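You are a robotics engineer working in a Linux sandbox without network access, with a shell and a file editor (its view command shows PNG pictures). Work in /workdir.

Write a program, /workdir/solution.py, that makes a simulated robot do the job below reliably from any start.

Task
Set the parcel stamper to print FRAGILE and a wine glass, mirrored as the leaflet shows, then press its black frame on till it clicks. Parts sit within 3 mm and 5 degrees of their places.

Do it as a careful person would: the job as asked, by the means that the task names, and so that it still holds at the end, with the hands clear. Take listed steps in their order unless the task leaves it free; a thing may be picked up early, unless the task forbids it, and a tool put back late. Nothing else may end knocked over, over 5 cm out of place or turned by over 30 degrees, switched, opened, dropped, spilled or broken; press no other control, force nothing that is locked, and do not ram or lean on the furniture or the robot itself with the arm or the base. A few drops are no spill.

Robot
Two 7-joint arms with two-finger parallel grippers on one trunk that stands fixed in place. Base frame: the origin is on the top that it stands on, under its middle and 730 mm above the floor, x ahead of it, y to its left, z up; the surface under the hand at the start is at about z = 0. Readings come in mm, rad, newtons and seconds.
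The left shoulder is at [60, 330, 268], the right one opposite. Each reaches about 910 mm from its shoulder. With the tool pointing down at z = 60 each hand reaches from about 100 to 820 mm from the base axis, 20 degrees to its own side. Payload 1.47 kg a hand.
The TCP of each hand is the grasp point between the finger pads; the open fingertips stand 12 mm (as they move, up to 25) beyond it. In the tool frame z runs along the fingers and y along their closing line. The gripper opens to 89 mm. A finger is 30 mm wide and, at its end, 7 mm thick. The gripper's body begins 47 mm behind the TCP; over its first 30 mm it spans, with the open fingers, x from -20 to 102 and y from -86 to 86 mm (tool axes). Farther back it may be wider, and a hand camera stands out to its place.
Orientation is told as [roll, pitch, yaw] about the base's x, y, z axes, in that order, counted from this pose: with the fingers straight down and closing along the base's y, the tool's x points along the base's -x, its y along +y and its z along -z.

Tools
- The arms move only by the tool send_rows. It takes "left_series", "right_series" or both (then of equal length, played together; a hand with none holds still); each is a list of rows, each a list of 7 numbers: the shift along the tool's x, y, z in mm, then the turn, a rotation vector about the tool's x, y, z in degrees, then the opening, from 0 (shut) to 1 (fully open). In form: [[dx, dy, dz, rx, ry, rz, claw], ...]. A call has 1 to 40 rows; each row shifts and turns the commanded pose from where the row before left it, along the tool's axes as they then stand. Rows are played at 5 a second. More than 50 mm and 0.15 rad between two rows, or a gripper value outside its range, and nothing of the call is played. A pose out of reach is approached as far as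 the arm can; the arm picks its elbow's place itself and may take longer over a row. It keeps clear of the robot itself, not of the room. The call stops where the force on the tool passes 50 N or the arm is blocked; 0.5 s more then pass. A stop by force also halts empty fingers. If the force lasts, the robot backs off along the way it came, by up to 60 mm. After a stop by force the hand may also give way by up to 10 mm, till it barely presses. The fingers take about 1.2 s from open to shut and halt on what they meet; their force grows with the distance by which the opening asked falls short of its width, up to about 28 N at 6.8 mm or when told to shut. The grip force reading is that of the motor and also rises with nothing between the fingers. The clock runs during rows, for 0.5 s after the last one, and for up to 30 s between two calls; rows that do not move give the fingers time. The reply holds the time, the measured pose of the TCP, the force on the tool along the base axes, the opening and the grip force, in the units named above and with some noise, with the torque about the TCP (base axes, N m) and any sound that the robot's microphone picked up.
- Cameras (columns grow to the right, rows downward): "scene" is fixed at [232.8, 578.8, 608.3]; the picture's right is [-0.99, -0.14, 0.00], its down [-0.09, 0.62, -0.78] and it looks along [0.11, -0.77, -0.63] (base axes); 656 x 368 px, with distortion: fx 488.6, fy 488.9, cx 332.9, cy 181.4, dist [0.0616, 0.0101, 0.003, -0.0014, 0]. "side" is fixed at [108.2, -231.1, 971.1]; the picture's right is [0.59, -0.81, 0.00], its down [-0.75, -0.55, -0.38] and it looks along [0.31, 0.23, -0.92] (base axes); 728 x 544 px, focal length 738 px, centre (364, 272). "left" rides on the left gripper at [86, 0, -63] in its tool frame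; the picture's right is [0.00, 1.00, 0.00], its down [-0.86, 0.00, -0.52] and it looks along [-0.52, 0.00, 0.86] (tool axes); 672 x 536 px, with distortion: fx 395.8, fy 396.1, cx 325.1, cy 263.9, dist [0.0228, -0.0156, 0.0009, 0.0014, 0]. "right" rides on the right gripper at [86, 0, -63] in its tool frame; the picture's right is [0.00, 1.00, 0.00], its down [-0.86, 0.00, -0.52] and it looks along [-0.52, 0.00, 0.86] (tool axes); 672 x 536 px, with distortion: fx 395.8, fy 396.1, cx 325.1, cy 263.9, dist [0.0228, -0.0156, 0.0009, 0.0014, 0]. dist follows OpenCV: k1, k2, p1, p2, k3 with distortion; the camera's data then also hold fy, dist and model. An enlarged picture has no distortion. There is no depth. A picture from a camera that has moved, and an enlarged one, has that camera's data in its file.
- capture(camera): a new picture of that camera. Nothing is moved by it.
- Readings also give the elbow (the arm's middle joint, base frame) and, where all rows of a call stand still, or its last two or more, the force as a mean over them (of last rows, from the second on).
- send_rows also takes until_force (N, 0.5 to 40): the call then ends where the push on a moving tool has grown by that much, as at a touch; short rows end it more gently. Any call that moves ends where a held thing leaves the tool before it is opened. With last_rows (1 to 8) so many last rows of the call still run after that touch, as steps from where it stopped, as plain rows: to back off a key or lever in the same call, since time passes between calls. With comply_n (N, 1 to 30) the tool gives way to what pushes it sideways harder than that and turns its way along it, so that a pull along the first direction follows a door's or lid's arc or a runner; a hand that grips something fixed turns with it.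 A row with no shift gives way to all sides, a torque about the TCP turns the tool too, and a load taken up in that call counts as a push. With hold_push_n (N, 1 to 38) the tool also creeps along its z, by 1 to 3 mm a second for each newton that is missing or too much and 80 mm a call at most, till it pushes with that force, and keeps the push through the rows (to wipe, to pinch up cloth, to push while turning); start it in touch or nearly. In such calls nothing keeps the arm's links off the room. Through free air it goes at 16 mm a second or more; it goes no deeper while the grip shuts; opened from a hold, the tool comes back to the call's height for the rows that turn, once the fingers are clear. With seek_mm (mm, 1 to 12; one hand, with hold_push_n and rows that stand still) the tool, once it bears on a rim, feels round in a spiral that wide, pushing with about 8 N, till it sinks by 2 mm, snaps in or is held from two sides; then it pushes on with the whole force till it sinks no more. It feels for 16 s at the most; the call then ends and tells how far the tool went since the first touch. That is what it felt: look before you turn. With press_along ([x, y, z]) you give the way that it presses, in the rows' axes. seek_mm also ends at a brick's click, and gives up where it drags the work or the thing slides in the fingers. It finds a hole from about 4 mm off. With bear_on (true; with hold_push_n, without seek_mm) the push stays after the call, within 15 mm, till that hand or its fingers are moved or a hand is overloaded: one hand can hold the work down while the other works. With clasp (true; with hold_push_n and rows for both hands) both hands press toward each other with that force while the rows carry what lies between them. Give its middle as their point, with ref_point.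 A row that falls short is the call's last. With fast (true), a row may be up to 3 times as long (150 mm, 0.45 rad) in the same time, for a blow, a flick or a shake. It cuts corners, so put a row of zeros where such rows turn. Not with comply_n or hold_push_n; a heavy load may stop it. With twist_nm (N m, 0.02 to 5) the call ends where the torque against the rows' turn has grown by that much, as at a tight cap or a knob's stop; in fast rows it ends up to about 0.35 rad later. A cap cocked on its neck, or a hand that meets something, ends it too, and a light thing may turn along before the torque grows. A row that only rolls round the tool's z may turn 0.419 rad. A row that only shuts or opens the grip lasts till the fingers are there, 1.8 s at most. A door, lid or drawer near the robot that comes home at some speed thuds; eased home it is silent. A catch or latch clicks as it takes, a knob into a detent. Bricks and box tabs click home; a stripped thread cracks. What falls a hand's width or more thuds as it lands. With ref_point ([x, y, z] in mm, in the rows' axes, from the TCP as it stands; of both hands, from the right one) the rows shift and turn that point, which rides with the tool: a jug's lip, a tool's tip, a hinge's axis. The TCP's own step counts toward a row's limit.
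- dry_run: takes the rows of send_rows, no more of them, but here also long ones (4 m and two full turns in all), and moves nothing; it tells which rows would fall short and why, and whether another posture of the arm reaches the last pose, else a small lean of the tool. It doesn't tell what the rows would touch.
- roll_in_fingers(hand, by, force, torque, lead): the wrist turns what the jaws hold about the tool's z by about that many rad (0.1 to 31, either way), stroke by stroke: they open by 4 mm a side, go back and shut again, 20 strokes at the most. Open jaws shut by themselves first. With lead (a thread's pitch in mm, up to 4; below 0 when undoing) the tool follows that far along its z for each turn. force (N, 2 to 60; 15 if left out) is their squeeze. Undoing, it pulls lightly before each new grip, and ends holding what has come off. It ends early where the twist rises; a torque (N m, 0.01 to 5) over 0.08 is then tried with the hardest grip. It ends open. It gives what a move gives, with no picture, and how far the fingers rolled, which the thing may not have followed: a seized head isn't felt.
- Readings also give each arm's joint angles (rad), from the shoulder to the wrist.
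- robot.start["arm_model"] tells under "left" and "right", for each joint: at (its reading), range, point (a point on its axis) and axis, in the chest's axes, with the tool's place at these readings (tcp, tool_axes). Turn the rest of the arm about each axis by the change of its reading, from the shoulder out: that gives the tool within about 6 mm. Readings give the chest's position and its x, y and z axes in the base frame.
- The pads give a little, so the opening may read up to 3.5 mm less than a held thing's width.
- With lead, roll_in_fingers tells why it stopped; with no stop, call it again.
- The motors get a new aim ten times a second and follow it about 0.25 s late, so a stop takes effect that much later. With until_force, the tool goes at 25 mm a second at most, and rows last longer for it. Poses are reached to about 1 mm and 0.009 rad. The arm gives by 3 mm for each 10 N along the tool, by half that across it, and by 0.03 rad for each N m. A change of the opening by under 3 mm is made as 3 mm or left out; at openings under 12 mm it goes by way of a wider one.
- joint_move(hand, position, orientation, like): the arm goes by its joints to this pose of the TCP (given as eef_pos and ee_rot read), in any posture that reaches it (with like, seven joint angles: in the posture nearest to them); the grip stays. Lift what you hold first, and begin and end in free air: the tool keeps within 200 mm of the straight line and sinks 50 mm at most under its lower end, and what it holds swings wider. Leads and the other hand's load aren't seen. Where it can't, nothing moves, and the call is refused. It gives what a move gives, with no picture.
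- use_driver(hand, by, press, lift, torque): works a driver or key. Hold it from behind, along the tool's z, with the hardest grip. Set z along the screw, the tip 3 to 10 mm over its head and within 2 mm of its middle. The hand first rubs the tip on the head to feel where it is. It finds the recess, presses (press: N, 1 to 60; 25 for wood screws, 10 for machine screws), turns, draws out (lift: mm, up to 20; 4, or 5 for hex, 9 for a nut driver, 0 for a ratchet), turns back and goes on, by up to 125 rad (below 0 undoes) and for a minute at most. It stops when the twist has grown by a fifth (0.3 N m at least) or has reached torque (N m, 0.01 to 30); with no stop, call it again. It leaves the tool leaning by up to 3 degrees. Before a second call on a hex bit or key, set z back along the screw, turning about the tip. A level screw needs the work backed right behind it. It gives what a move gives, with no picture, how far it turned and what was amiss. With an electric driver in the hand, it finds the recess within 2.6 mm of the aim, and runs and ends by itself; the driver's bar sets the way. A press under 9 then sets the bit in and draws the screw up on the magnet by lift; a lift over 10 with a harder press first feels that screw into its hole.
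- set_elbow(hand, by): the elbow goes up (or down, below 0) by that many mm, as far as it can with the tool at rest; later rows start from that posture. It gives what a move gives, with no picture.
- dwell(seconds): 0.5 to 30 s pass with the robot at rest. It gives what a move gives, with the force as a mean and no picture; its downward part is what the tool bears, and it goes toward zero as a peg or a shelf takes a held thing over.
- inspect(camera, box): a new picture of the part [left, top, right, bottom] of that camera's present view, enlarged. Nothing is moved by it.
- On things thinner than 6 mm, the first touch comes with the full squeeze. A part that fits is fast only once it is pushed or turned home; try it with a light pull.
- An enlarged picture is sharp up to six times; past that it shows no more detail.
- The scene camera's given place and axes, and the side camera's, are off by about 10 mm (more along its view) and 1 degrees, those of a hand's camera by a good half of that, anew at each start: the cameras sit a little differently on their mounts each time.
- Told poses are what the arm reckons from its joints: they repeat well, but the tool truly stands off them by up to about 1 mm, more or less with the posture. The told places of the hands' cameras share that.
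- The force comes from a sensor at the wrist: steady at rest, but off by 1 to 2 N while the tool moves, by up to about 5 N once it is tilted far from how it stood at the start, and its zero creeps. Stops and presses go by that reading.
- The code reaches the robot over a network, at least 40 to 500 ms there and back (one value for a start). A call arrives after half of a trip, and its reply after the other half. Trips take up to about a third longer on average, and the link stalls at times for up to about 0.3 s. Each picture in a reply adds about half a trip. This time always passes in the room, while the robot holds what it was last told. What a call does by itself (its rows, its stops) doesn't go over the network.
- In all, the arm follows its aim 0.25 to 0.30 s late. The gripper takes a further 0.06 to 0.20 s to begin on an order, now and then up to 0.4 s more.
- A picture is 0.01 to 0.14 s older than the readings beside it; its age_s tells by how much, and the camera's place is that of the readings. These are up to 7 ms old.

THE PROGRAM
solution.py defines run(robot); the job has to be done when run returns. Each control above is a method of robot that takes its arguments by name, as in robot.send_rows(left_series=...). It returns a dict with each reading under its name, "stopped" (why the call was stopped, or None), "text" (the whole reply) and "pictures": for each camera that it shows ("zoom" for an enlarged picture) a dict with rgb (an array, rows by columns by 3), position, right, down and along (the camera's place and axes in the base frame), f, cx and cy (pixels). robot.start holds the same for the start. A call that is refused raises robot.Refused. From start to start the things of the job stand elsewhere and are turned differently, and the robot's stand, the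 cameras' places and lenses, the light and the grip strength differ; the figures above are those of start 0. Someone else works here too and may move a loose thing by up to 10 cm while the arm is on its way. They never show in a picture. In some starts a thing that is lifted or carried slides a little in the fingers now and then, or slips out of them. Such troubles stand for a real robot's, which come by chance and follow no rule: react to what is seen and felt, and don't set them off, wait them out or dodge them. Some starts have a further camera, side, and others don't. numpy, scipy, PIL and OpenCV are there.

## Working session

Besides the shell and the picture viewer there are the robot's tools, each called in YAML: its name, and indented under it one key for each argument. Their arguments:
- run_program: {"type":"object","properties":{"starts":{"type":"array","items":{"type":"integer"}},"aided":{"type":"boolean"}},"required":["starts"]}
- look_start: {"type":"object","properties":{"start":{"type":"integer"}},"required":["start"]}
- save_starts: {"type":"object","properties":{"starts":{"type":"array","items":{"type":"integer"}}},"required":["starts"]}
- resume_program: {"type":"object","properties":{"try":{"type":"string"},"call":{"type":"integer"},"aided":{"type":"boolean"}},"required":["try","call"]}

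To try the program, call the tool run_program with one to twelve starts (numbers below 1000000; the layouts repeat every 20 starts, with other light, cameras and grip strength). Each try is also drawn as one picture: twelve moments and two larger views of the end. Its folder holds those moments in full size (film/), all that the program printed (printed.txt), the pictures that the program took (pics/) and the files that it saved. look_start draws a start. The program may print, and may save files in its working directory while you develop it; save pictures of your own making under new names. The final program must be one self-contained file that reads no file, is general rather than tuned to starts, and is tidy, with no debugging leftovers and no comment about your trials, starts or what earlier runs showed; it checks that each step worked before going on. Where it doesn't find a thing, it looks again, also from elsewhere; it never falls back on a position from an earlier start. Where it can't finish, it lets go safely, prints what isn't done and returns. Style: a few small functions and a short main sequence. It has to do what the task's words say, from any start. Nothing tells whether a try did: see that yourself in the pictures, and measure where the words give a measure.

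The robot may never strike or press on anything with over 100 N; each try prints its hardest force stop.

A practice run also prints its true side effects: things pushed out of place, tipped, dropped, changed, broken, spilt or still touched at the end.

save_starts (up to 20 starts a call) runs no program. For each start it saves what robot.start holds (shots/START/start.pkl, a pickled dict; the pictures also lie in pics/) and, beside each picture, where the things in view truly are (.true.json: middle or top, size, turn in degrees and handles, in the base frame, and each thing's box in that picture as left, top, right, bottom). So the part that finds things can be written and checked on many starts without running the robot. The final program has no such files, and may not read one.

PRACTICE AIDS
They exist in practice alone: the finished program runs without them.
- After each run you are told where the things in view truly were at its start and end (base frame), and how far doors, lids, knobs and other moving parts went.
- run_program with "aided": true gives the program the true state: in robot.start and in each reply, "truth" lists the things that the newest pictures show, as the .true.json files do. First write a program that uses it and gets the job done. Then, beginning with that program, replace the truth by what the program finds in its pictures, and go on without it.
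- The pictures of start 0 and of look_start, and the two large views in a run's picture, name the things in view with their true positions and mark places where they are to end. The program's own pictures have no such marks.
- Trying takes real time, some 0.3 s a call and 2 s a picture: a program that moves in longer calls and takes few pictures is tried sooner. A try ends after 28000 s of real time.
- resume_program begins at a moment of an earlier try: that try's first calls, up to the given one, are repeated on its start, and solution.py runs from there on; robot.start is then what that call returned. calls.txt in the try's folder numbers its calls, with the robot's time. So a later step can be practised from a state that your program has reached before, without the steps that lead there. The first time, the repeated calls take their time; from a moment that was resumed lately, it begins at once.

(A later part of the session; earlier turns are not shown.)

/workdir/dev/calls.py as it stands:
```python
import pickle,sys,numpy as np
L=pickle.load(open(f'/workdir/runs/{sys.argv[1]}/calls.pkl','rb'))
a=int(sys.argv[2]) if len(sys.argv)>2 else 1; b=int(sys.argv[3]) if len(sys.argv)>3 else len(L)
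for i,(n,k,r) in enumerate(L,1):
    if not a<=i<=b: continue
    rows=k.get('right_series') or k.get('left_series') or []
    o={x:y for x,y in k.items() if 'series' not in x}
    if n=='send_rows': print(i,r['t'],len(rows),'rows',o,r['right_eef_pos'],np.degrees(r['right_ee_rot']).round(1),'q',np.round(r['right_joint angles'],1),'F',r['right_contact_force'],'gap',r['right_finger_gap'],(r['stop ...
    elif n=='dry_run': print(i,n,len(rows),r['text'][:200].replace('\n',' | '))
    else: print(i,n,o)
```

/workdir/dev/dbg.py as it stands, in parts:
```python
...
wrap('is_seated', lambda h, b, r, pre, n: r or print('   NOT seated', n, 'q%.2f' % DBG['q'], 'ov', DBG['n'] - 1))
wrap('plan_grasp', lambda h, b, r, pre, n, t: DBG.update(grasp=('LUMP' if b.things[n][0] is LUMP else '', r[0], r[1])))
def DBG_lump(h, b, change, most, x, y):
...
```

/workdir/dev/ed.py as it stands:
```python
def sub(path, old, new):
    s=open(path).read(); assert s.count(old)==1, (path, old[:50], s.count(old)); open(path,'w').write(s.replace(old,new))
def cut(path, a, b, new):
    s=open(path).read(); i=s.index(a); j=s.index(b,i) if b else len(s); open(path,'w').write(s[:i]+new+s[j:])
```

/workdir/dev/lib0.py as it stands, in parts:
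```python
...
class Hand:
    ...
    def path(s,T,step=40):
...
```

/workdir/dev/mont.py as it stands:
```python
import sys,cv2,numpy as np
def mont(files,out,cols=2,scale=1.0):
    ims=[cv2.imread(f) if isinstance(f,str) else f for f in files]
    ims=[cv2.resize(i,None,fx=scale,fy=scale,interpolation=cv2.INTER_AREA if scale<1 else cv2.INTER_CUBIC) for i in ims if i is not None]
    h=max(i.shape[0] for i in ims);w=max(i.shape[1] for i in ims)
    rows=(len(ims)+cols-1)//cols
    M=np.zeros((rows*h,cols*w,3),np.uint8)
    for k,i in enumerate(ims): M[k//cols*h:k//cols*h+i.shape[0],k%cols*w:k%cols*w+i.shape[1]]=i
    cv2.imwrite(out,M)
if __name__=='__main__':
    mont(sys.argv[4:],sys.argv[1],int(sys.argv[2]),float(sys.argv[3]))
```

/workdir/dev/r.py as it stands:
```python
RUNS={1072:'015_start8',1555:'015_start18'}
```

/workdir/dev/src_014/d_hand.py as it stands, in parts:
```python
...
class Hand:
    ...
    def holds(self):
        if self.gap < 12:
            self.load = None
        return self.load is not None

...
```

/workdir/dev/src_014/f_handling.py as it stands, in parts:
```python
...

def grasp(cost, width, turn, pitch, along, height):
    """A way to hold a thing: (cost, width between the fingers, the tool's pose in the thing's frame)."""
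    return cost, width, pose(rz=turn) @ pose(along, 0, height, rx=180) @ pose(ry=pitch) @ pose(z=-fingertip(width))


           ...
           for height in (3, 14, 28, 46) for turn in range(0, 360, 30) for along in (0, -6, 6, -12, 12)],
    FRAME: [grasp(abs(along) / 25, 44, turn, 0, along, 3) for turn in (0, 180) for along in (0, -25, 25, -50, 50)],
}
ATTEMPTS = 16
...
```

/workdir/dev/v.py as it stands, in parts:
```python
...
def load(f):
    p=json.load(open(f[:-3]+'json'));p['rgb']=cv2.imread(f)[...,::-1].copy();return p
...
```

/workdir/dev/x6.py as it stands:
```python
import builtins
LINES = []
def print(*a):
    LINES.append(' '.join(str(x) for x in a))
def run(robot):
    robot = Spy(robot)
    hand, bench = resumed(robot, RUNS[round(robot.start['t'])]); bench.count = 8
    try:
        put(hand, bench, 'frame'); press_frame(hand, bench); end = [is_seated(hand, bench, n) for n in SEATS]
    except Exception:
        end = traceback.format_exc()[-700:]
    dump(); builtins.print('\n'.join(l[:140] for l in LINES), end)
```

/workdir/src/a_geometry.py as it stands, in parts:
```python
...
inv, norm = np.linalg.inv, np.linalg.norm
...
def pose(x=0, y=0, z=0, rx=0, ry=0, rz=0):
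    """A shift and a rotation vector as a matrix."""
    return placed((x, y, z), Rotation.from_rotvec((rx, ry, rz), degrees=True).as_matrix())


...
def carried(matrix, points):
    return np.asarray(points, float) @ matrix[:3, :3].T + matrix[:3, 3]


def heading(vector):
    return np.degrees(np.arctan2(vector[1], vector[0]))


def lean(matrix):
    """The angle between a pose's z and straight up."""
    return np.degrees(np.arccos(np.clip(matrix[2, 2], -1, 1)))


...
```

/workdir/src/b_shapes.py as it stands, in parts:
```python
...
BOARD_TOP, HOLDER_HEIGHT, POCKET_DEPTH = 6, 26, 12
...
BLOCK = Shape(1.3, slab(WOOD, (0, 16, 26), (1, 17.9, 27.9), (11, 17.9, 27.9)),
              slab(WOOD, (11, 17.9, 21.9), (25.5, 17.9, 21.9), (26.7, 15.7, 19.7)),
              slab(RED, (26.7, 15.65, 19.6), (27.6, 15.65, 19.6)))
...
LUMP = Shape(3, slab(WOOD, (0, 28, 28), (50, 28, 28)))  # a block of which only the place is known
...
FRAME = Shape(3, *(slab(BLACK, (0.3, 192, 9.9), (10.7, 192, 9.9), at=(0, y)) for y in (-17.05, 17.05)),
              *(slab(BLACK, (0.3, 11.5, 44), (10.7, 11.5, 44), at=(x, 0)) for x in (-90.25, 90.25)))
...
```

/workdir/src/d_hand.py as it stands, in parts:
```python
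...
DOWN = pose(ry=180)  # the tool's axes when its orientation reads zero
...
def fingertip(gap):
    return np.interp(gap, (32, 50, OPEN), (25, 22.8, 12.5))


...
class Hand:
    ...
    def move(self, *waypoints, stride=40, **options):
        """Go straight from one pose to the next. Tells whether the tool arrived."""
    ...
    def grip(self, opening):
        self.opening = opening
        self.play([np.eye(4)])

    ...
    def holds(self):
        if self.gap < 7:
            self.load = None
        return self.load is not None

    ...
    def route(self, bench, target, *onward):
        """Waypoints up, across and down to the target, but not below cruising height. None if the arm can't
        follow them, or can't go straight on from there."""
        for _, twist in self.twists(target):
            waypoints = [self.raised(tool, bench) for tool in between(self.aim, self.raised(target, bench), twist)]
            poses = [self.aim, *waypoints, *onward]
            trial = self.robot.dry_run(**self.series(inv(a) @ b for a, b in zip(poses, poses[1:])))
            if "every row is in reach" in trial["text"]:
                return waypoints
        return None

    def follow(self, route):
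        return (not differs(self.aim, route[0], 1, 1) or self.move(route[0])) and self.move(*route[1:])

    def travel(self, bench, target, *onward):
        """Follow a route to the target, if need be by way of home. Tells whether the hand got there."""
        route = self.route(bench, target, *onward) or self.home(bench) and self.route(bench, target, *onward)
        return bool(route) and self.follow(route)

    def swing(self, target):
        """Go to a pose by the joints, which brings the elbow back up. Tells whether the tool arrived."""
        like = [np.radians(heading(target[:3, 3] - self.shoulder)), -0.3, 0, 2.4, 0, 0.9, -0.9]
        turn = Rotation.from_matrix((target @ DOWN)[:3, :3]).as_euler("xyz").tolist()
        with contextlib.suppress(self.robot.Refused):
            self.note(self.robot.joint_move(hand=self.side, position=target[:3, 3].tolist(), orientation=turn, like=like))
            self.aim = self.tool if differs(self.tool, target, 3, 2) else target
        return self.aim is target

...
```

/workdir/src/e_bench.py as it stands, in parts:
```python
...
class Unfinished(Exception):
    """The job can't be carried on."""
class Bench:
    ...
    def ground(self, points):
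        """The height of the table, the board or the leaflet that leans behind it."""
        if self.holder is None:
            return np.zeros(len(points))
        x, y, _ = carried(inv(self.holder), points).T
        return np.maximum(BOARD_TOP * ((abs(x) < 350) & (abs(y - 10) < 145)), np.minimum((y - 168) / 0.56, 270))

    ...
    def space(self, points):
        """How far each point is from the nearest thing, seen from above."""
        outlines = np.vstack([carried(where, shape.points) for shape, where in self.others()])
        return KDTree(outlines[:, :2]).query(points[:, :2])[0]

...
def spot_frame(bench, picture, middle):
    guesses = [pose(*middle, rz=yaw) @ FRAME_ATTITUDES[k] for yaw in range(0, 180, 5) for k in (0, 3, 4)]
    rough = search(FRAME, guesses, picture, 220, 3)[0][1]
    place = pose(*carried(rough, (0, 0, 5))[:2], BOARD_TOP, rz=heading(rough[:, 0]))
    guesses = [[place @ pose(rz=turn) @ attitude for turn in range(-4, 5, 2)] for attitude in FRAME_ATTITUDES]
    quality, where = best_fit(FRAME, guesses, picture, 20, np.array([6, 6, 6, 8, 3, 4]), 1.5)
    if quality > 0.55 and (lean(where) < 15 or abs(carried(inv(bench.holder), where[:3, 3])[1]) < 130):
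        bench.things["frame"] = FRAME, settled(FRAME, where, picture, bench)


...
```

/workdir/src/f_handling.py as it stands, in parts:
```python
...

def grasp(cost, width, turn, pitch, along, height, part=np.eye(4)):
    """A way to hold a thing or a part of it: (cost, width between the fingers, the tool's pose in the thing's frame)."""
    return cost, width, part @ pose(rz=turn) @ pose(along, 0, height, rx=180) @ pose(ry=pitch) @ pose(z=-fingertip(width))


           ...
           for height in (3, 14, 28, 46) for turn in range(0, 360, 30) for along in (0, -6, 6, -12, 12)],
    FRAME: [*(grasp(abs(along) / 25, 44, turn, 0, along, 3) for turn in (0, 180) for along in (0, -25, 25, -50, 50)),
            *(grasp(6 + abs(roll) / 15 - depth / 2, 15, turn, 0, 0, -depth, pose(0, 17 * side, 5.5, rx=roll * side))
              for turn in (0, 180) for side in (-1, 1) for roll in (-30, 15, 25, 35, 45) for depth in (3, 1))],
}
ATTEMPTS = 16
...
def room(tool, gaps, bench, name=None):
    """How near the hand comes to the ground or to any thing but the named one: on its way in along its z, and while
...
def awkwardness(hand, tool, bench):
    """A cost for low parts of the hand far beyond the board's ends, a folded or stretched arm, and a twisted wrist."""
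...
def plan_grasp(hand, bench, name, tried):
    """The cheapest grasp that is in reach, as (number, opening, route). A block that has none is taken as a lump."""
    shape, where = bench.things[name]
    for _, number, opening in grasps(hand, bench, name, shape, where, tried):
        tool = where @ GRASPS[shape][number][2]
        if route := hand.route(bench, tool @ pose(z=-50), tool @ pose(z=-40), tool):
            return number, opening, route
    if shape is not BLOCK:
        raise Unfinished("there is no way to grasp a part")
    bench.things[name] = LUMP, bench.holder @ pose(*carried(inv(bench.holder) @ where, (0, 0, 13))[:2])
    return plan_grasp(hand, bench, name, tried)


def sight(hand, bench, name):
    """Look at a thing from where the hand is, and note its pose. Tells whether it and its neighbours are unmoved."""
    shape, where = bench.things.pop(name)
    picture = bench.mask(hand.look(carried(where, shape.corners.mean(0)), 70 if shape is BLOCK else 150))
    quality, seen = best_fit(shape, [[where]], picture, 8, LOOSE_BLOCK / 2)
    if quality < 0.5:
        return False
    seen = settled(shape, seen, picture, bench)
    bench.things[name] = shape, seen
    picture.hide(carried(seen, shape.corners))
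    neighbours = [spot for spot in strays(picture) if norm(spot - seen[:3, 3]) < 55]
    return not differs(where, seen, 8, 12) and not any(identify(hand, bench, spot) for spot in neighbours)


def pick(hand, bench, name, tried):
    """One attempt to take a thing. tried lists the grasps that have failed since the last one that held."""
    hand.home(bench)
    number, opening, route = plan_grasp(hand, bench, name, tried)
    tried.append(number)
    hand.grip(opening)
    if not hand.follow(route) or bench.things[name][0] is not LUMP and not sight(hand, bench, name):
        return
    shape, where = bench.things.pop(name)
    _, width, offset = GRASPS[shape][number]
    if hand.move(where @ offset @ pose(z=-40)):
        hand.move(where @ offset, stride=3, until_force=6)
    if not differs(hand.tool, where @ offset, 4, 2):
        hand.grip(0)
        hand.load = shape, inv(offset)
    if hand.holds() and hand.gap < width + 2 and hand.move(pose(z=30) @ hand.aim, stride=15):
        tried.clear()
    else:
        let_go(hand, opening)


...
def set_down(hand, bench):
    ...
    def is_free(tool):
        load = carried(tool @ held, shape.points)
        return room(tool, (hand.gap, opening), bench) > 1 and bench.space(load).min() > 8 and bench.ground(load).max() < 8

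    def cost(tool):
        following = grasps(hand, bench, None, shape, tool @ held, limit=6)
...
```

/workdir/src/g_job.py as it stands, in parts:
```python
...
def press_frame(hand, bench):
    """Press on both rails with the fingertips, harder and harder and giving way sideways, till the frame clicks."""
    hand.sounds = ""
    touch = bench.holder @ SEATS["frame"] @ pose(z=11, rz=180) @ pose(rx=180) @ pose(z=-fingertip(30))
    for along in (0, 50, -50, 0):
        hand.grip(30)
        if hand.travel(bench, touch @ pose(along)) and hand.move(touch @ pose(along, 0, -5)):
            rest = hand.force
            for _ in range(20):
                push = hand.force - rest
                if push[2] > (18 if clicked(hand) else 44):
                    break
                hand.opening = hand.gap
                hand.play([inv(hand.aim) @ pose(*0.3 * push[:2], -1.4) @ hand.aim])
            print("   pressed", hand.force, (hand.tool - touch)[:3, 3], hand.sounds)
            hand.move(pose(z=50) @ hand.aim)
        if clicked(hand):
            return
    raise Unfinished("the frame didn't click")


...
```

resume_program:
  try: "015_start18"
  call: 902

```text
start 18: the program ran to its end; ended at 1928 s after 233 calls; force stops 1, the hardest at 50 N; side effects: none; picture: runs/018_start18/film.png
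truly, at the start (base frame, mm): letter f block middle [460.0, 14.0, 21.0], turned 141.0 degrees; letter r block middle [438.0, -472.0, 21.0], turned -151.0 degrees; letter a block middle [274.0, 2.0, 21.0], turned -169.0 degrees; letter g block middle [327.0, -55.0, 21.0], turned -50.0 degrees; letter i block middle [416.0, 118.0, 21.0], turned -21.0 degrees; letter l block middle [291.0, -452.0, 21.0], turned 174.0 degrees; letter e block middle [326.0, -5.0, 21.0], turned 122.0 degrees; wine glass block middle [428.0, -345.0, 21.0], turned -139.0 degrees; retaining frame middle [462.0, -180.0, 12.0], turned -90.0 degrees; type holder middle [362.0, -180.0, 19.0], turned -90.0 degrees; green work board middle [372.0, -180.0, 9.0], turned -90.0 degrees; letter t block middle [277.0, -330.0, 21.0], turned -87.0 degrees; letter p block middle [432.0, -410.0, 21.0], turned 94.0 degrees; leaflet middle [648.0, -171.0, 133.0], turned -90.0 degrees; letter o block middle [302.0, 50.0, 21.0], turned -94.0 degrees; orange t-shirt middle [340.0, 341.0, 31.0], its own corners (two of the hem, then the upper outer ends) [[353.0, 307.0, 7.0], [357.0, 334.0, 1.0], [425.0, 399.0, 1.0], [238.0, 313.0, 1.0]], the middle of its top edge [322.0, 385.0, 2.0], 21% lying open
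truly, at the end (base frame, mm): letter f block middle [361.0, -254.0, 35.0], turned -90.0 degrees; letter r block middle [361.0, -233.0, 35.0], turned -90.0 degrees; letter a block middle [361.0, -212.0, 35.0], turned -90.0 degrees; letter g block middle [361.0, -191.0, 35.0], turned -89.0 degrees; letter i block middle [361.0, -170.0, 35.0], turned -90.0 degrees; letter l block middle [361.0, -149.0, 35.0], turned -90.0 degrees; letter e block middle [361.0, -128.0, 35.0], turned -90.0 degrees; wine glass block middle [361.0, -107.0, 35.0], turned -90.0 degrees; retaining frame middle [261.0, -47.0, 12.0], turned -135.0 degrees; letter o block middle [302.0, 50.0, 21.0], turned -94.0 degrees; type holder middle [361.0, -181.0, 19.0], turned -90.0 degrees; green work board middle [372.0, -180.0, 9.0], turned -90.0 degrees; letter t block middle [277.0, -330.0, 21.0], turned -87.0 degrees; orange t-shirt middle [340.0, 341.0, 31.0], its own corners (two of the hem, then the upper outer ends) [[353.0, 307.0, 7.0], [357.0, 334.0, 1.0], [425.0, 399.0, 1.0], [238.0, 313.0, 1.0]], the middle of its top edge [322.0, 385.0, 2.0], 21% lying open; leaflet middle [648.0, -171.0, 133.0], turned -90.0 degrees; letter p block middle [432.0, -410.0, 21.0], turned 94.0 degrees
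   seen ['T'] q0.89 [ 276. -331.   21.] -87 lean 0 ov 1
pick frame ('', 17, 19.5) t 1581.9 FAILED gap 20.0 at [ 426. -186.   91.] wrist -78 call 18 ov 2
pick frame ('', 16, 19.5) t 1599.7 FAILED gap 20.0 at [ 423. -186.   92.] wrist -77 call 32 ov 4
pick frame ('', 36, 24) t 1621.2 FAILED gap 23.9 at [ 422. -185.   93.] wrist 109 call 46 ov 6
pick frame ('', 37, 24) t 1646.7 FAILED gap 23.9 at [ 422. -185.   91.] wrist 109 call 59 ov 8
   !! call 72 t 1667.4 [ 422. -184.   42.] gap 0.0  stopped in row 1 (right hand): the force on the tool passed its limit at 50 N (the readi
pick frame ('', 15, 19.5) t 1670.6 FAILED gap 20.0 at [ 431. -185.   76.] wrist -81 call 74 ov 10
pick frame ('', 37, 24) t 1692.5 FAILED gap 23.9 at [ 425. -185.   91.] wrist 110 call 88 ov 12
pick frame ('', 17, 19.5) t 1714.1 FAILED gap 20.0 at [ 427. -187.   89.] wrist -79 call 102 ov 14
pick frame ('', 18, 19.5) t 1731.0 FAILED gap 20.0 at [ 410. -188.  102.] wrist -69 call 116 ov 16
pick frame ('', 16, 24) t 1748.8 FAILED gap 23.9 at [ 423. -189.   94.] wrist -76 call 129 ov 18
pick frame ('', 35, 19.5) t 1772.9 FAILED gap 20.0 at [ 430. -184.   77.] wrist 112 call 143 ov 20
pick frame ('', 38, 19.5) t 1797.2 FAILED gap 20.0 at [ 411. -186.   99.] wrist 108 call 157 ov 22
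pick frame ('', 36, 19.5) t 1821.3 FAILED gap 20.0 at [ 425. -185.   89.] wrist 110 call 170 ov 24
pick frame ('', 39, 19.5) t 1845.6 FAILED gap 20.0 at [ 409. -188.  100.] wrist 108 call 184 ov 26
pick frame ('', 19, 19.5) t 1865.0 FAILED gap 20.0 at [ 408. -189.  101.] wrist -66 call 197 ov 28
pick frame ('', 15, 19.5) t 1884.1 OK gap 11.3 at [ 417. -188.   66.] wrist -81 call 210 ov 30
   load True q0.49 [  0.6  -18.44  23.59  -0.04] was [  0.   -17.73  21.8    0.  ] gap 11.3 ov 31
set_down [250. -36.  77.] lean 180 call 221
   seen ['O'] q0.84 [301.  49.  21.] -94 lean 0 ov 33
pick frame ('', 0, 53) t 1927.1 FAILED gap 52.9 at [270. -56.  94.] wrist -12 call 232 ov 34 Traceback (most recent call last):
  File "solution.py", line 1077, in run
    put(hand, bench, 'frame'); press_frame(hand, bench); end = [is_seated(hand, bench, n) for n in SEATS]
    ~~~^^^^^^^^^^^^^^^^^^^^^^
  File "solution.py", line 931, in put
    raise Unfinished(f"{name} couldn't be put in place")
<run_path>.Unfinished: frame couldn't be put in place
```

```bash
cd /workdir; python3 dev/calls.py 017_start8 10 32 | cut -c1-210; python3 dev/calls.py 018_start18 12 19 | cut -c1-210;  python3 dev/calls.py 018_start18 68 74 | cut -c1-250; python3 dev/calls.py 018_start18 226 233 | cut -c1-210; python3 dev/mont.py dev/m1.png 3 0.66 runs/017_start8/ov000.jpg runs/017_start8/ov002.jpg runs/017_start8/ov004.jpg runs/018_start18/ov002.jpg runs/018_start18/ov031.jpg runs/018_start18/ov034.jpg
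```

```text
10 joint_move {'hand': 'right', 'position': [362.8573219881825, -238.53402676095422, 213.23678328700922], 'orientation': [1.1102230246251565e-16, 0.36651914291880905, -1.5707963267948966], 'like': [np.float64(0
11 dry_run 15 every row is in reach
12 1086.3 1 rows {} [362.6, -238.3, 213.4] [ -0.1  21.1 -90.1] q [ 0.6 -0.6 -0.5  2.6  0.1  1.  -1.4] F [-0.3, 0.0, -0.2] gap 24.1  
13 1091.8 24 rows {} [303.4, -177.8, 91.1] [-3.4 -0.2 89.7] q [-0.1 -0.5  0.8  2.9  0.5  0.7  1.8] F [-0.7, 0.2, 0.1] gap 24.1  
14 inspect {'camera': 'right', 'box': [0, 0, 672, 536]}
15 1093.0 1 rows {} [303.4, -178.0, 75.3] [-2.6 -0.5 90. ] q [-0.1 -0.5  0.8  2.9  0.5  0.6  1.8] F [0.0, 0.4, -0.1] gap 24.1  
16 1095.5 14 rows {'until_force': 6} [305.2, -178.2, 55.8] [-2.8 -0.5 89.9] q [-0.1 -0.4  0.8  2.9  0.5  0.5  1.8] F [-1.1, -0.5, 1.1] gap 23.4 stopped in row 10 (right hand): the force on the tool changed by a
17 1096.3 1 rows {} [305.4, -178.0, 56.0] [-2.8 -0.5 89.9] q [-0.1 -0.4  0.8  2.9  0.5  0.5  1.8] F [-0.9, -0.4, 1.2] gap 24.1  
18 1097.4 2 rows {} [303.1, -177.8, 96.1] [-2.8 -0.6 89.9] q [-0.1 -0.6  0.7  2.9  0.5  0.7  1.8] F [0.0, 0.1, 0.3] gap 24.1  
19 dry_run 13 every row is in reach
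20 1103.0 24 rows {} [363.7, -234.2, 316.5] [ -0.2  21.  -89.9] q [ 0.7 -0.7 -0.5  2.4  0.1  1.3 -1.3] F [-0.2, -0.1, -0.4] gap 24.1  
21 inspect {'camera': 'right', 'box': [0, 0, 672, 536]}
22 1104.4 1 rows {} [363.5, -234.3, 316.8] [ -0.1  21.  -89.9] q [ 0.7 -0.7 -0.5  2.4  0.1  1.3 -1.3] F [-0.3, -0.1, -0.4] gap 24.1  
23 joint_move {'hand': 'right', 'position': [362.8573219881825, -238.53402676095422, 213.23678328700922], 'orientation': [1.1102230246251565e-16, 0.36651914291880905, -1.5707963267948966], 'like': [np.float64(0
24 dry_run 5 every row is in reach
25 1106.7 1 rows {} [362.6, -238.5, 213.8] [ -0.1  21.  -89.9] q [ 0.6 -0.6 -0.5  2.6  0.1  1.  -1.4] F [-0.5, 0.2, -0.4] gap 24.1  
26 1108.2 4 rows {} [303.0, -176.9, 90.7] [  3.6   0.  -90. ] q [ 0.6 -0.4 -0.1  2.9 -0.1  0.6 -0.9] F [-0.6, -0.1, 0.1] gap 24.1  
27 inspect {'camera': 'right', 'box': [0, 0, 672, 536]}
28 1109.4 1 rows {} [304.5, -176.1, 75.3] [  2.5  -0.2 -90. ] q [ 0.6 -0.3 -0.1  2.9 -0.1  0.6 -0.9] F [-0.1, -0.1, -0.1] gap 24.1  
29 1111.8 14 rows {'until_force': 6} [305.3, -176.3, 55.8] [  2.6  -0.1 -90. ] q [ 0.6 -0.3 -0.1  2.9 -0.1  0.5 -0.9] F [-0.7, -0.6, 1.6] gap 24.1 stopped in row 9 (right hand): the force on the tool changed by
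30 1112.7 1 rows {} [305.4, -176.2, 55.9] [  2.6  -0.1 -90. ] q [ 0.6 -0.3 -0.1  2.9 -0.1  0.5 -0.9] F [-0.5, -0.2, 0.5] gap 24.1  
31 1113.7 2 rows {} [303.4, -176.2, 95.3] [  2.6   0.  -90. ] q [ 0.6 -0.4 -0.1  2.9 -0.1  0.6 -0.9] F [-0.1, 0.1, -0.3] gap 24.1  
32 dry_run 4 every row is in reach
12 1572.8 1 rows {} [359.4, -240.2, 212.6] [  0.2  21.1 -89.9] q [ 0.6 -0.7 -0.5  2.7  0.1  1.  -1.4] F [0.0, -0.4, 0.4] gap 20.0  
13 1574.7 4 rows {} [424.8, -185.2, 95.1] [-15.7   0.2 -89.7] q [ 0.8  0.2 -0.5  2.3  0.2  1.  -1.4] F [-0.5, -0.5, 0.6] gap 20.0  
14 inspect {'camera': 'right', 'box': [0, 0, 672, 536]}
15 1576.4 1 rows {} [421.9, -186.3, 76.3] [-15.    0.3 -90.2] q [ 0.8  0.2 -0.4  2.3  0.2  0.9 -1.4] F [-0.2, -0.5, 0.4] gap 20.0  
16 1579.5 14 rows {'until_force': 6} [416.4, -185.7, 51.8] [-15.    0.3 -90.2] q [ 0.8  0.2 -0.4  2.3  0.2  0.9 -1.4] F [0.1, -0.3, 1.0] gap 20.0 stopped in row 12 (right hand): the force on the tool changed by
17 1580.6 1 rows {} [416.4, -185.6, 51.9] [-15.    0.3 -90.2] q [ 0.8  0.2 -0.4  2.3  0.2  0.9 -1.4] F [0.5, -0.4, 1.2] gap 20.0  
18 1581.9 2 rows {} [426.2, -186.0, 91.3] [-14.9   0.3 -90.2] q [ 0.8  0.2 -0.4  2.3  0.2  1.  -1.4] F [-0.2, -0.4, 0.6] gap 20.0  
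19 dry_run 5 every row is in reach
68 1660.8 4 rows {} [434.0, -185.8, 95.7] [-18.   -0.4 -89.9] q [ 0.8  0.2 -0.5  2.2  0.2  1.1 -1.4] F [-0.5, -0.2, 1.0] gap 20.0  
69 inspect {'camera': 'right', 'box': [0, 0, 672, 536]}
70 1662.5 1 rows {} [430.9, -183.9, 74.8] [-17.9  -0.6 -89.8] q [ 0.8  0.3 -0.5  2.2  0.2  1.  -1.4] F [-0.1, -0.2, 0.6] gap 20.0  
71 1666.2 14 rows {'until_force': 6} [418.6, -184.8, 37.6] [-17.8  -0.6 -89.8] q [ 0.8  0.3 -0.4  2.3  0.3  0.9 -1.4] F [0.4, -0.5, 0.3] gap 20.0  
72 1667.4 1 rows {} [422.3, -184.3, 41.8] [-17.4  -0.3 -89.9] q [ 0.8  0.3 -0.4  2.3  0.3  0.9 -1.4] F [2.9, -0.7, 7.2] gap 0.0 stopped in row 1 (right hand): the force on the tool passed its limit at 50 N (the readings are from after the stop); the 
73 1669.3 1 rows {} [421.3, -184.9, 40.1] [-17.6  -0.5 -90. ] q [ 0.8  0.3 -0.4  2.3  0.3  0.9 -1.4] F [1.8, -0.4, 1.2] gap 20.0  
74 1670.6 2 rows {} [431.2, -184.8, 76.1] [-17.6  -0.5 -89.9] q [ 0.8  0.2 -0.5  2.2  0.2  1.  -1.4] F [0.3, -0.2, 0.4] gap 20.0  
226 inspect {'camera': 'right', 'box': [216, 66, 303, 136]}
227 1920.5 1 rows {} [360.2, -92.7, 316.5] [ -0.2  20.8 -89.6] q [ 1.  -0.5 -0.4  2.3  0.1  1.1 -1. ] F [-0.1, -0.2, 0.5] gap 20.0  
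228 joint_move {'hand': 'right', 'position': [359.6814430674781, -240.10980838524685, 212.9936938158629], 'orientation': [1.1102230246251565e-16, 0.36651914291880905, -1.5707963267948966], 'like': [np.float64(0
229 dry_run 7 every row is in reach
230 1924.4 1 rows {} [359.5, -239.6, 212.7] [  0.   20.8 -90.1] q [ 0.6 -0.7 -0.5  2.7  0.1  1.  -1.4] F [0.1, -0.3, 0.7] gap 52.9  
231 1927.1 8 rows {} [269.8, -56.4, 93.5] [-1.060e+01  1.000e-01 -1.348e+02] q [ 0.7 -0.2  0.1  2.7  0.3  0.7 -0.2] F [0.0, -0.8, 0.7] gap 52.9  
232 inspect {'camera': 'right', 'box': [0, 0, 672, 536]}
```

View /workdir/dev/m1.png

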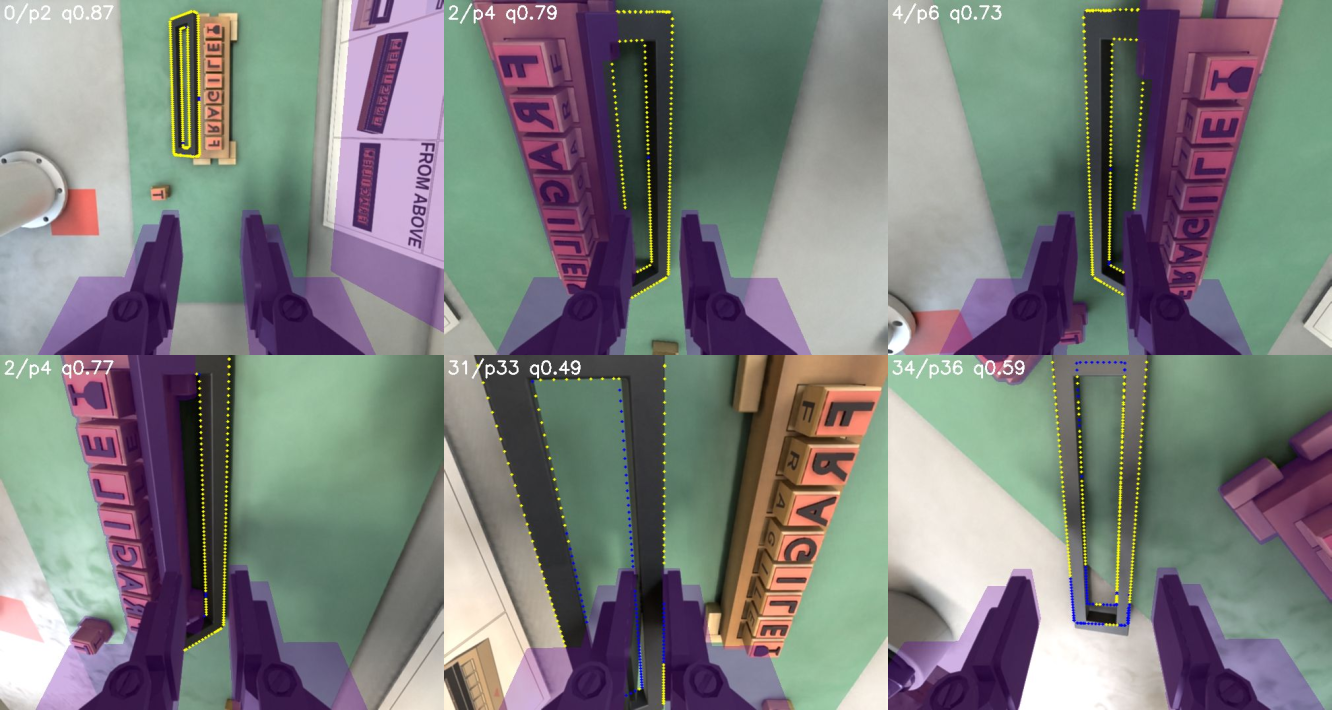

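```bash
cd /workdir && python3 - <<'E'
import sys; sys.path.insert(0,'/workdir/dev')
from ed import sub
p='src/f_handling.py'
sub(p,'''    FRAME: [*(grasp(abs(along) / 25, 44, turn, 0, along, 3) for turn in (0, 180) for along in (0, -25, 25, -50, 50)),
            *(grasp(6 + abs(roll) / 15 - depth / 2, 15, turn, 0, 0, -depth, pose(0, 17 * side, 5.5, rx=roll * side))
              for turn in (0, 180) for side in (-1, 1) for roll in (-30, 15, 25, 35, 45) for depth in (3, 1))],
''','''    FRAME: [grasp(abs(along) / 25, 44, turn, 0, along, 3) for turn in (0, 180) for along in (0, -25, 25, -50, 50)],
''')
sub(p,'''def grasp(cost, width, turn, pitch, along, height, part=np.eye(4)):
    """A way to hold a thing or a part of it: (cost, width between the fingers, the tool's pose in the thing's frame)."""
    return cost, width, part @ pose(rz=turn) @''','''def grasp(cost, width, turn, pitch, along, height):
    """A way to hold a thing: (cost, width between the fingers, the tool's pose in the thing's frame)."""
    return cost, width, pose(rz=turn) @''')
sub('src/d_hand.py','if self.gap < 7:','if self.gap < 12:')
sub(p,'''        load = carried(tool @ held, shape.points)
        return room(tool, (hand.gap, opening), bench) > 1 and bench.space(load).min() > 8 and bench.ground(load).max() < 8
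''','''        load = carried(tool @ held, shape.points)
        on_board = (bench.ground(load) == BOARD_TOP).all()
        return on_board and bench.space(load).min() > 8 and room(tool, (hand.gap, opening), bench) > 1
''')
sub(p,'''    """The cheapest grasp that is in reach, as (number, opening, route). A block that has none is taken as a lump."""
''','''    """The cheapest grasp that is in reach, as (number, opening, route), or None."""
''')
sub(p,'''    if shape is not BLOCK:
        raise Unfinished("there is no way to grasp a part")
    bench.things[name] = LUMP, bench.holder @ pose(*carried(inv(bench.holder) @ where, (0, 0, 13))[:2])
    return plan_grasp(hand, bench, name, tried)
''','''    return None


def make_way(hand, bench, name):
    """For a thing that has no grasp: take a block as a mere lump, and draw the frame clear of the holder."""
    shape, where = bench.things.pop(name)
    if shape is BLOCK:
        bench.things[name] = LUMP, bench.holder @ pose(*carried(inv(bench.holder) @ where, (0, 0, 13))[:2])
    elif shape is FRAME:
        away = bench.holder[:3, 1] * np.sign(carried(inv(bench.holder), where[:3, 3])[1])
        rail = max(carried(where, [(0, -17, 5.5), (0, 17, 5.5)]), key=lambda middle: middle @ away) + 3 * away
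        tools = [pose(*rail, rz=heading(where[:, 0]) + turn) @ DOWN @ pose(z=-fingertip(0)) for turn in (0, 180)]
        tool = min(tools, key=hand.twists)
        hand.grip(0)
        if hand.travel(bench, tool, tool) and not hand.move(tool, stride=2, until_force=3) and hand.stopped:
            hand.move(pose(*35 * away) @ hand.aim, stride=3, hold_push_n=3)
        hand.move(pose(z=40) @ hand.aim)
''')
sub(p,'''    number, opening, route = plan_grasp(hand, bench, name, tried)
    tried.append(number)
''','''    if not (plan := plan_grasp(hand, bench, name, tried)):
        return make_way(hand, bench, name)
    number, opening, route = plan
    tried.append(number)
''')
sub('src/e_bench.py','np.array([6, 6, 6, 8, 3, 4])','np.array([6, 6, 6, 5, 2, 4])')
sub('dev/dbg.py',"DBG.update(grasp=('LUMP' if b.things[n][0] is LUMP else '', r[0], r[1])))","DBG.update(grasp=r and ('LUMP' if b.things[n][0] is LUMP else '', r[0], r[1])))")
E
python3 dev/build.py dev/dbg.py dev/r.py dev/x6.py
```

```text
1094 lines
```

resume_program:
  try: "015_start18"
  call: 902

```text
start 18: the program ran to its end; ended at 1914 s after 197 calls; force stops 0; side effects: none; picture: runs/019_start18/film.png
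truly, at the start (base frame, mm): letter f block middle [460.0, 14.0, 21.0], turned 141.0 degrees; letter r block middle [438.0, -472.0, 21.0], turned -151.0 degrees; letter a block middle [274.0, 2.0, 21.0], turned -169.0 degrees; letter g block middle [327.0, -55.0, 21.0], turned -50.0 degrees; letter i block middle [416.0, 118.0, 21.0], turned -21.0 degrees; letter l block middle [291.0, -452.0, 21.0], turned 174.0 degrees; letter e block middle [326.0, -5.0, 21.0], turned 122.0 degrees; wine glass block middle [428.0, -345.0, 21.0], turned -139.0 degrees; retaining frame middle [462.0, -180.0, 12.0], turned -90.0 degrees; type holder middle [362.0, -180.0, 19.0], turned -90.0 degrees; green work board middle [372.0, -180.0, 9.0], turned -90.0 degrees; letter t block middle [277.0, -330.0, 21.0], turned -87.0 degrees; letter p block middle [432.0, -410.0, 21.0], turned 94.0 degrees; leaflet middle [648.0, -171.0, 133.0], turned -90.0 degrees; letter o block middle [302.0, 50.0, 21.0], turned -94.0 degrees; orange t-shirt middle [340.0, 341.0, 31.0], its own corners (two of the hem, then the upper outer ends) [[353.0, 307.0, 7.0], [357.0, 334.0, 1.0], [425.0, 399.0, 1.0], [238.0, 313.0, 1.0]], the middle of its top edge [322.0, 385.0, 2.0], 21% lying open
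truly, at the end (base frame, mm): letter f block middle [360.0, -254.0, 35.0], turned -90.0 degrees; letter r block middle [360.0, -233.0, 35.0], turned -90.0 degrees; letter a block middle [361.0, -212.0, 35.0], turned -90.0 degrees; letter g block middle [360.0, -191.0, 35.0], turned -90.0 degrees; letter i block middle [360.0, -170.0, 35.0], turned -90.0 degrees; letter l block middle [360.0, -149.0, 35.0], turned -90.0 degrees; letter e block middle [360.0, -128.0, 35.0], turned -90.0 degrees; wine glass block middle [360.0, -107.0, 35.0], turned -90.0 degrees; retaining frame middle [397.0, -185.0, 25.0], turned 90.0 degrees; type holder middle [360.0, -180.0, 19.0], turned -90.0 degrees; green work board middle [371.0, -180.0, 9.0], turned -90.0 degrees; leaflet middle [648.0, -171.0, 133.0], turned -90.0 degrees; letter t block middle [276.0, -330.0, 21.0], turned -87.0 degrees; letter p block middle [431.0, -410.0, 21.0], turned 94.0 degrees; letter o block middle [301.0, 50.0, 21.0], turned -94.0 degrees; red tape gun middle [251.0, 584.0, 29.0], turned 10.0 degrees
   seen ['T'] q0.89 [ 277. -331.   21.] -86 lean 0 ov 1
pick frame None t 1584.9 FAILED gap 0.0 at [ 442. -185.   74.] wrist -71 call 16 ov 1
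pick frame None t 1606.5 FAILED gap 0.0 at [ 442. -184.   73.] wrist -71 call 28 ov 2
pick frame None t 1628.2 FAILED gap 0.0 at [ 442. -184.   75.] wrist -72 call 40 ov 3
pick frame None t 1648.8 FAILED gap 0.0 at [ 441. -184.   75.] wrist -71 call 52 ov 4
pick frame None t 1671.5 FAILED gap 0.0 at [ 442. -185.   74.] wrist -71 call 64 ov 5
pick frame None t 1694.3 FAILED gap 0.0 at [ 442. -184.   75.] wrist -71 call 76 ov 6
pick frame None t 1715.4 FAILED gap 0.0 at [ 446. -185.   76.] wrist -72 call 88 ov 7
pick frame None t 1737.9 FAILED gap 0.0 at [ 444. -185.   75.] wrist -71 call 100 ov 8
pick frame None t 1760.4 FAILED gap 0.0 at [ 442. -185.   75.] wrist -70 call 112 ov 9
pick frame None t 1783.3 FAILED gap 0.0 at [ 442. -184.   75.] wrist -71 call 124 ov 10
pick frame None t 1806.0 FAILED gap 0.0 at [ 443. -185.   75.] wrist -71 call 136 ov 11
pick frame None t 1828.9 FAILED gap 0.0 at [ 442. -184.   77.] wrist -71 call 148 ov 12
pick frame None t 1849.8 FAILED gap 0.0 at [ 445. -185.   78.] wrist -71 call 160 ov 13
pick frame None t 1870.7 FAILED gap 0.0 at [ 443. -186.   77.] wrist -72 call 172 ov 14
pick frame None t 1892.6 FAILED gap 0.0 at [ 443. -186.   77.] wrist -71 call 184 ov 15
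pick frame None t 1914.2 FAILED gap 0.0 at [ 443. -186.   78.] wrist -71 call 196 ov 16 Traceback (most recent call last):
  File "solution.py", line 1091, in run
    put(hand, bench, 'frame'); press_frame(hand, bench); end = [is_seated(hand, bench, n) for n in SEATS]
    ~~~^^^^^^^^^^^^^^^^^^^^^^
  File "solution.py", line 945, in put
    raise Unfinished(f"{name} couldn't be put in place")
<run_path>.Unfinished: frame couldn't be put in place
```

```bash
cd /workdir; python3 dev/calls.py 019_start18 10 17 | cut -c1-260; python3 dev/calls.py 019_start18 25 28 | cut -c1-260; python3 - <<'E'
import pickle
L=pickle.load(open('/workdir/runs/019_start18/calls.pkl','rb'))
print(L[14][2]['text'][:900])
E
```

```text
10 joint_move {'hand': 'right', 'position': [359.6814430674781, -240.10980838524685, 212.9936938158629], 'orientation': [1.1102230246251565e-16, 0.36651914291880905, -1.5707963267948966], 'like': [np.float64(0.2914131962202379), -0.3, 0, 2.4, 0, 0.9, -0.9]}
11 1572.7 1 rows {} [359.3, -240.2, 212.5] [  0.   21.  -90.1] q [ 0.6 -0.7 -0.5  2.7  0.1  1.  -1.4] F [0.1, -0.6, 0.6] gap 0.0  
12 dry_run 4 every row is in reach
13 1574.7 4 rows {} [408.2, -184.2, 90.1] [ -0.2   0.1 -89.7] q [ 0.7 -0.1 -0.3  2.6 -0.   0.6 -1.2] F [0.0, -0.1, 0.6] gap 0.0  
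14 1580.5 26 rows {'until_force': 3} [408.3, -184.9, 44.3] [  0.    0.2 -89.7] q [ 0.7  0.1 -0.3  2.6  0.1  0.5 -1.2] F [0.7, -1.2, 2.8] gap 0.0 stopped in row 25 (right hand): the force on the tool changed by as much as was asked; the commanded pose now lies 
15 1583.8 12 rows {'hold_push_n': 3} [443.0, -184.2, 34.2] [ -0.1   0.2 -89.6] q [ 0.7  0.2 -0.3  2.5  0.1  0.5 -1.3] F [-0.1, -0.4, 0.5] gap 0.0  
16 1584.9 1 rows {} [442.5, -184.7, 74.0] [  0.1   0.  -89.7] q [ 0.7  0.1 -0.3  2.5  0.   0.6 -1.2] F [-0.2, 0.3, 0.7] gap 0.0  
17 dry_run 5 every row is in reach
25 1596.2 4 rows {} [407.8, -185.2, 90.6] [  0.1   0.1 -89.8] q [ 0.7 -0.1 -0.3  2.6 -0.   0.6 -1.2] F [-0.1, -0.3, 0.3] gap 0.0  
26 1602.1 26 rows {'until_force': 3} [408.3, -184.5, 44.4] [  0.1   0.1 -89.8] q [ 0.7  0.1 -0.3  2.6  0.1  0.5 -1.2] F [0.1, -0.4, 0.6] gap 0.0 stopped in row 25 (right hand): the force on the tool changed by as much as was asked; the commanded pose now lies 
27 1605.4 12 rows {'hold_push_n': 3} [442.6, -184.6, 33.6] [  0.    0.1 -89.8] q [ 0.7  0.2 -0.3  2.5  0.1  0.5 -1.3] F [-0.2, -0.3, 0.5] gap 0.0  
28 1606.5 1 rows {} [442.2, -184.2, 73.0] [  0.1   0.2 -89.7] q [ 0.7  0.1 -0.3  2.5  0.   0.6 -1.2] F [0.1, -0.4, 0.3] gap 0.0  
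t: 1583.8
left_eef_pos: [280.3, 519.7, 330.6]
left_ee_rot: [0.0, 0.0, 0.0]
left_contact_force: [-0.1, 0.2, 0.2]
left_moment: [-0.03, -0.02, 0.01]
left_finger_gap: 88.8
left_grip_force: 0.1
left_joint angles: [0.754, -1.196, -0.73, 2.234, -0.714, 1.899, -2.976]
left_elbow: [-104.0, 532.0, 411.9]
right_eef_pos: [443.0, -184.2, 34.2]
right_ee_rot: [-0.002, 0.004, -1.564]
right_contact_force: [-0.1, -0.4, 0.5]
right_moment: [0.07, 0.0, -0.03]
right_finger_gap: 0.0
right_grip_force: 22.4
right_joint angles: [0.672, 0.19, -0.298, 2.47, 0.126, 0.494, -1.307]
right_elbow: [152.0, -277.1, 546.1]
right joints allow a turn about the tool's z of: [5.061, -1.92]
chest position: [0.1, -0.2, 268.0]
chest axes: [[1.0, 0.0, 0.0], [0.0, 1.0, 0.0], [0.0, 0.0, 1.0]]
```

```bash
cd /workdir && python3 - <<'E'
import sys; sys.path.insert(0,'/workdir/dev')
from ed import sub, cut
p='src/f_handling.py'
s=open(p).read()
a=s.index('def make_way('); b=s.index('def sight(')
s=s[:a]+'''def draw_clear(hand, bench, where):
    """Hook a finger behind the frame's outer rail and draw it away from the holder, so that it comes to lie flat."""
    away = bench.holder[:3, 1] * np.sign(carried(inv(bench.holder), where[:3, 3])[1])
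    where = where @ pose(rz=180 * (where[:3, 1] @ away < 0))
    hook = where @ pose(0, 12, 11, rx=min(lean(where), 30)) @ pose(0, 4.5, fingertip(16) - 8)
    hand.grip(16)
    for tool in sorted((hook @ pose(x, rz=turn) @ DOWN for x in (0, -45, 45) for turn in (0, 180)),
                       key=lambda tool: awkwardness(hand, tool, bench)):
        if hand.travel(bench, tool @ pose(z=-40), tool) and hand.move(tool @ pose(z=-35)):
            hand.move(tool, stride=2, until_force=3)
            hand.move(pose(*35 * away) @ hand.aim, stride=3, hold_push_n=2)
            hand.move(hand.aim @ pose(z=-40))
            return


def make_way(hand, bench, name):
    """For a thing that has no grasp: take a block as a mere lump, and draw the frame clear."""
    shape, where = bench.things.pop(name)
    if shape is BLOCK:
        bench.things[name] = LUMP, bench.holder @ pose(*carried(inv(bench.holder) @ where, (0, 0, 13))[:2])
    elif shape is FRAME:
        draw_clear(hand, bench, where)


'''+s[b:]
open(p,'w').write(s)
sub('dev/x6.py',"def run(robot):","ATTEMPTS = 5\ndef run(robot):")
E
python3 dev/build.py dev/dbg.py dev/r.py dev/x6.py
```

```text
1103 lines
```

resume_program:
  try: "015_start18"
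  call: 902

```text
start 18: the program ran to its end; ended at 1664 s after 78 calls; force stops 0; side effects: none; picture: runs/020_start18/film.png
truly, at the start (base frame, mm): letter f block middle [460.0, 14.0, 21.0], turned 141.0 degrees; letter r block middle [438.0, -472.0, 21.0], turned -151.0 degrees; letter a block middle [274.0, 2.0, 21.0], turned -169.0 degrees; letter g block middle [327.0, -55.0, 21.0], turned -50.0 degrees; letter i block middle [416.0, 118.0, 21.0], turned -21.0 degrees; letter l block middle [291.0, -452.0, 21.0], turned 174.0 degrees; letter e block middle [326.0, -5.0, 21.0], turned 122.0 degrees; wine glass block middle [428.0, -345.0, 21.0], turned -139.0 degrees; retaining frame middle [462.0, -180.0, 12.0], turned -90.0 degrees; type holder middle [362.0, -180.0, 19.0], turned -90.0 degrees; green work board middle [372.0, -180.0, 9.0], turned -90.0 degrees; letter t block middle [277.0, -330.0, 21.0], turned -87.0 degrees; letter p block middle [432.0, -410.0, 21.0], turned 94.0 degrees; leaflet middle [648.0, -171.0, 133.0], turned -90.0 degrees; letter o block middle [302.0, 50.0, 21.0], turned -94.0 degrees; orange t-shirt middle [340.0, 341.0, 31.0], its own corners (two of the hem, then the upper outer ends) [[353.0, 307.0, 7.0], [357.0, 334.0, 1.0], [425.0, 399.0, 1.0], [238.0, 313.0, 1.0]], the middle of its top edge [322.0, 385.0, 2.0], 21% lying open
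truly, at the end (base frame, mm): letter f block middle [363.0, -254.0, 35.0], turned -90.0 degrees; letter r block middle [363.0, -233.0, 35.0], turned -91.0 degrees; letter a block middle [363.0, -212.0, 35.0], turned -91.0 degrees; letter g block middle [363.0, -191.0, 35.0], turned -90.0 degrees; letter i block middle [363.0, -170.0, 35.0], turned -90.0 degrees; letter l block middle [363.0, -149.0, 35.0], turned -90.0 degrees; letter e block middle [363.0, -128.0, 35.0], turned -90.0 degrees; wine glass block middle [363.0, -107.0, 35.0], turned -90.0 degrees; retaining frame middle [363.0, -181.0, 38.0], turned -90.0 degrees; type holder middle [363.0, -181.0, 19.0], turned -90.0 degrees; green work board middle [372.0, -180.0, 9.0], turned -90.0 degrees; letter t block middle [277.0, -330.0, 21.0], turned -87.0 degrees; letter p block middle [432.0, -410.0, 21.0], turned 94.0 degrees; red tape gun middle [251.0, 584.0, 29.0], turned 10.0 degrees; leaflet middle [648.0, -171.0, 133.0], turned -90.0 degrees; orange t-shirt middle [340.0, 341.0, 31.0], its own corners (two of the hem, then the upper outer ends) [[353.0, 307.0, 7.0], [357.0, 334.0, 1.0], [425.0, 399.0, 1.0], [238.0, 313.0, 1.0]], the middle of its top edge [322.0, 385.0, 2.0], 21% lying open
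   seen ['T'] q0.90 [ 276. -331.   21.] -87 lean 0 ov 1
pick frame None t 1584.6 FAILED gap 16.1 at [ 464. -186.   73.] wrist -85 call 17 ov 1
pick frame ('', 0, 48.5) t 1604.2 OK gap 43.9 at [ 420. -184.   68.] wrist -80 call 31 ov 3
   load True q0.82 [-0.49  0.35 27.59 -0.69] was [ 0.   -0.   26.53  0.  ] gap 43.9 ov 4
   holder 0.7 [-1.04 -0.25  0.22  0.09]
   first [0.2  0.56 0.59] stopped in row 24 (right hand): the force on the tool changed by as mu
   !! call 65 t 1654.3 [ 359. -182.   68.] gap 25.5 snap 
   pressed [-6.  -0.3 33.6] [-1.4   0.26 -0.4 ] snap
   !! call 66 t 1655.5 [ 353. -186.  100.] gap 31.3  stopped in row 2 (right hand): the held thing left the tool; the commanded pose is now  [True, True, True, True, True, True, True, True, True]
```

```bash
cd /workdir && sed -i 's/fingertip(30))/fingertip(32))/; s/hand.grip(30)/hand.grip(32)/' src/g_job.py && python3 dev/build.py dev/dbg.py dev/r.py dev/x6.py
```

```text
1103 lines
```

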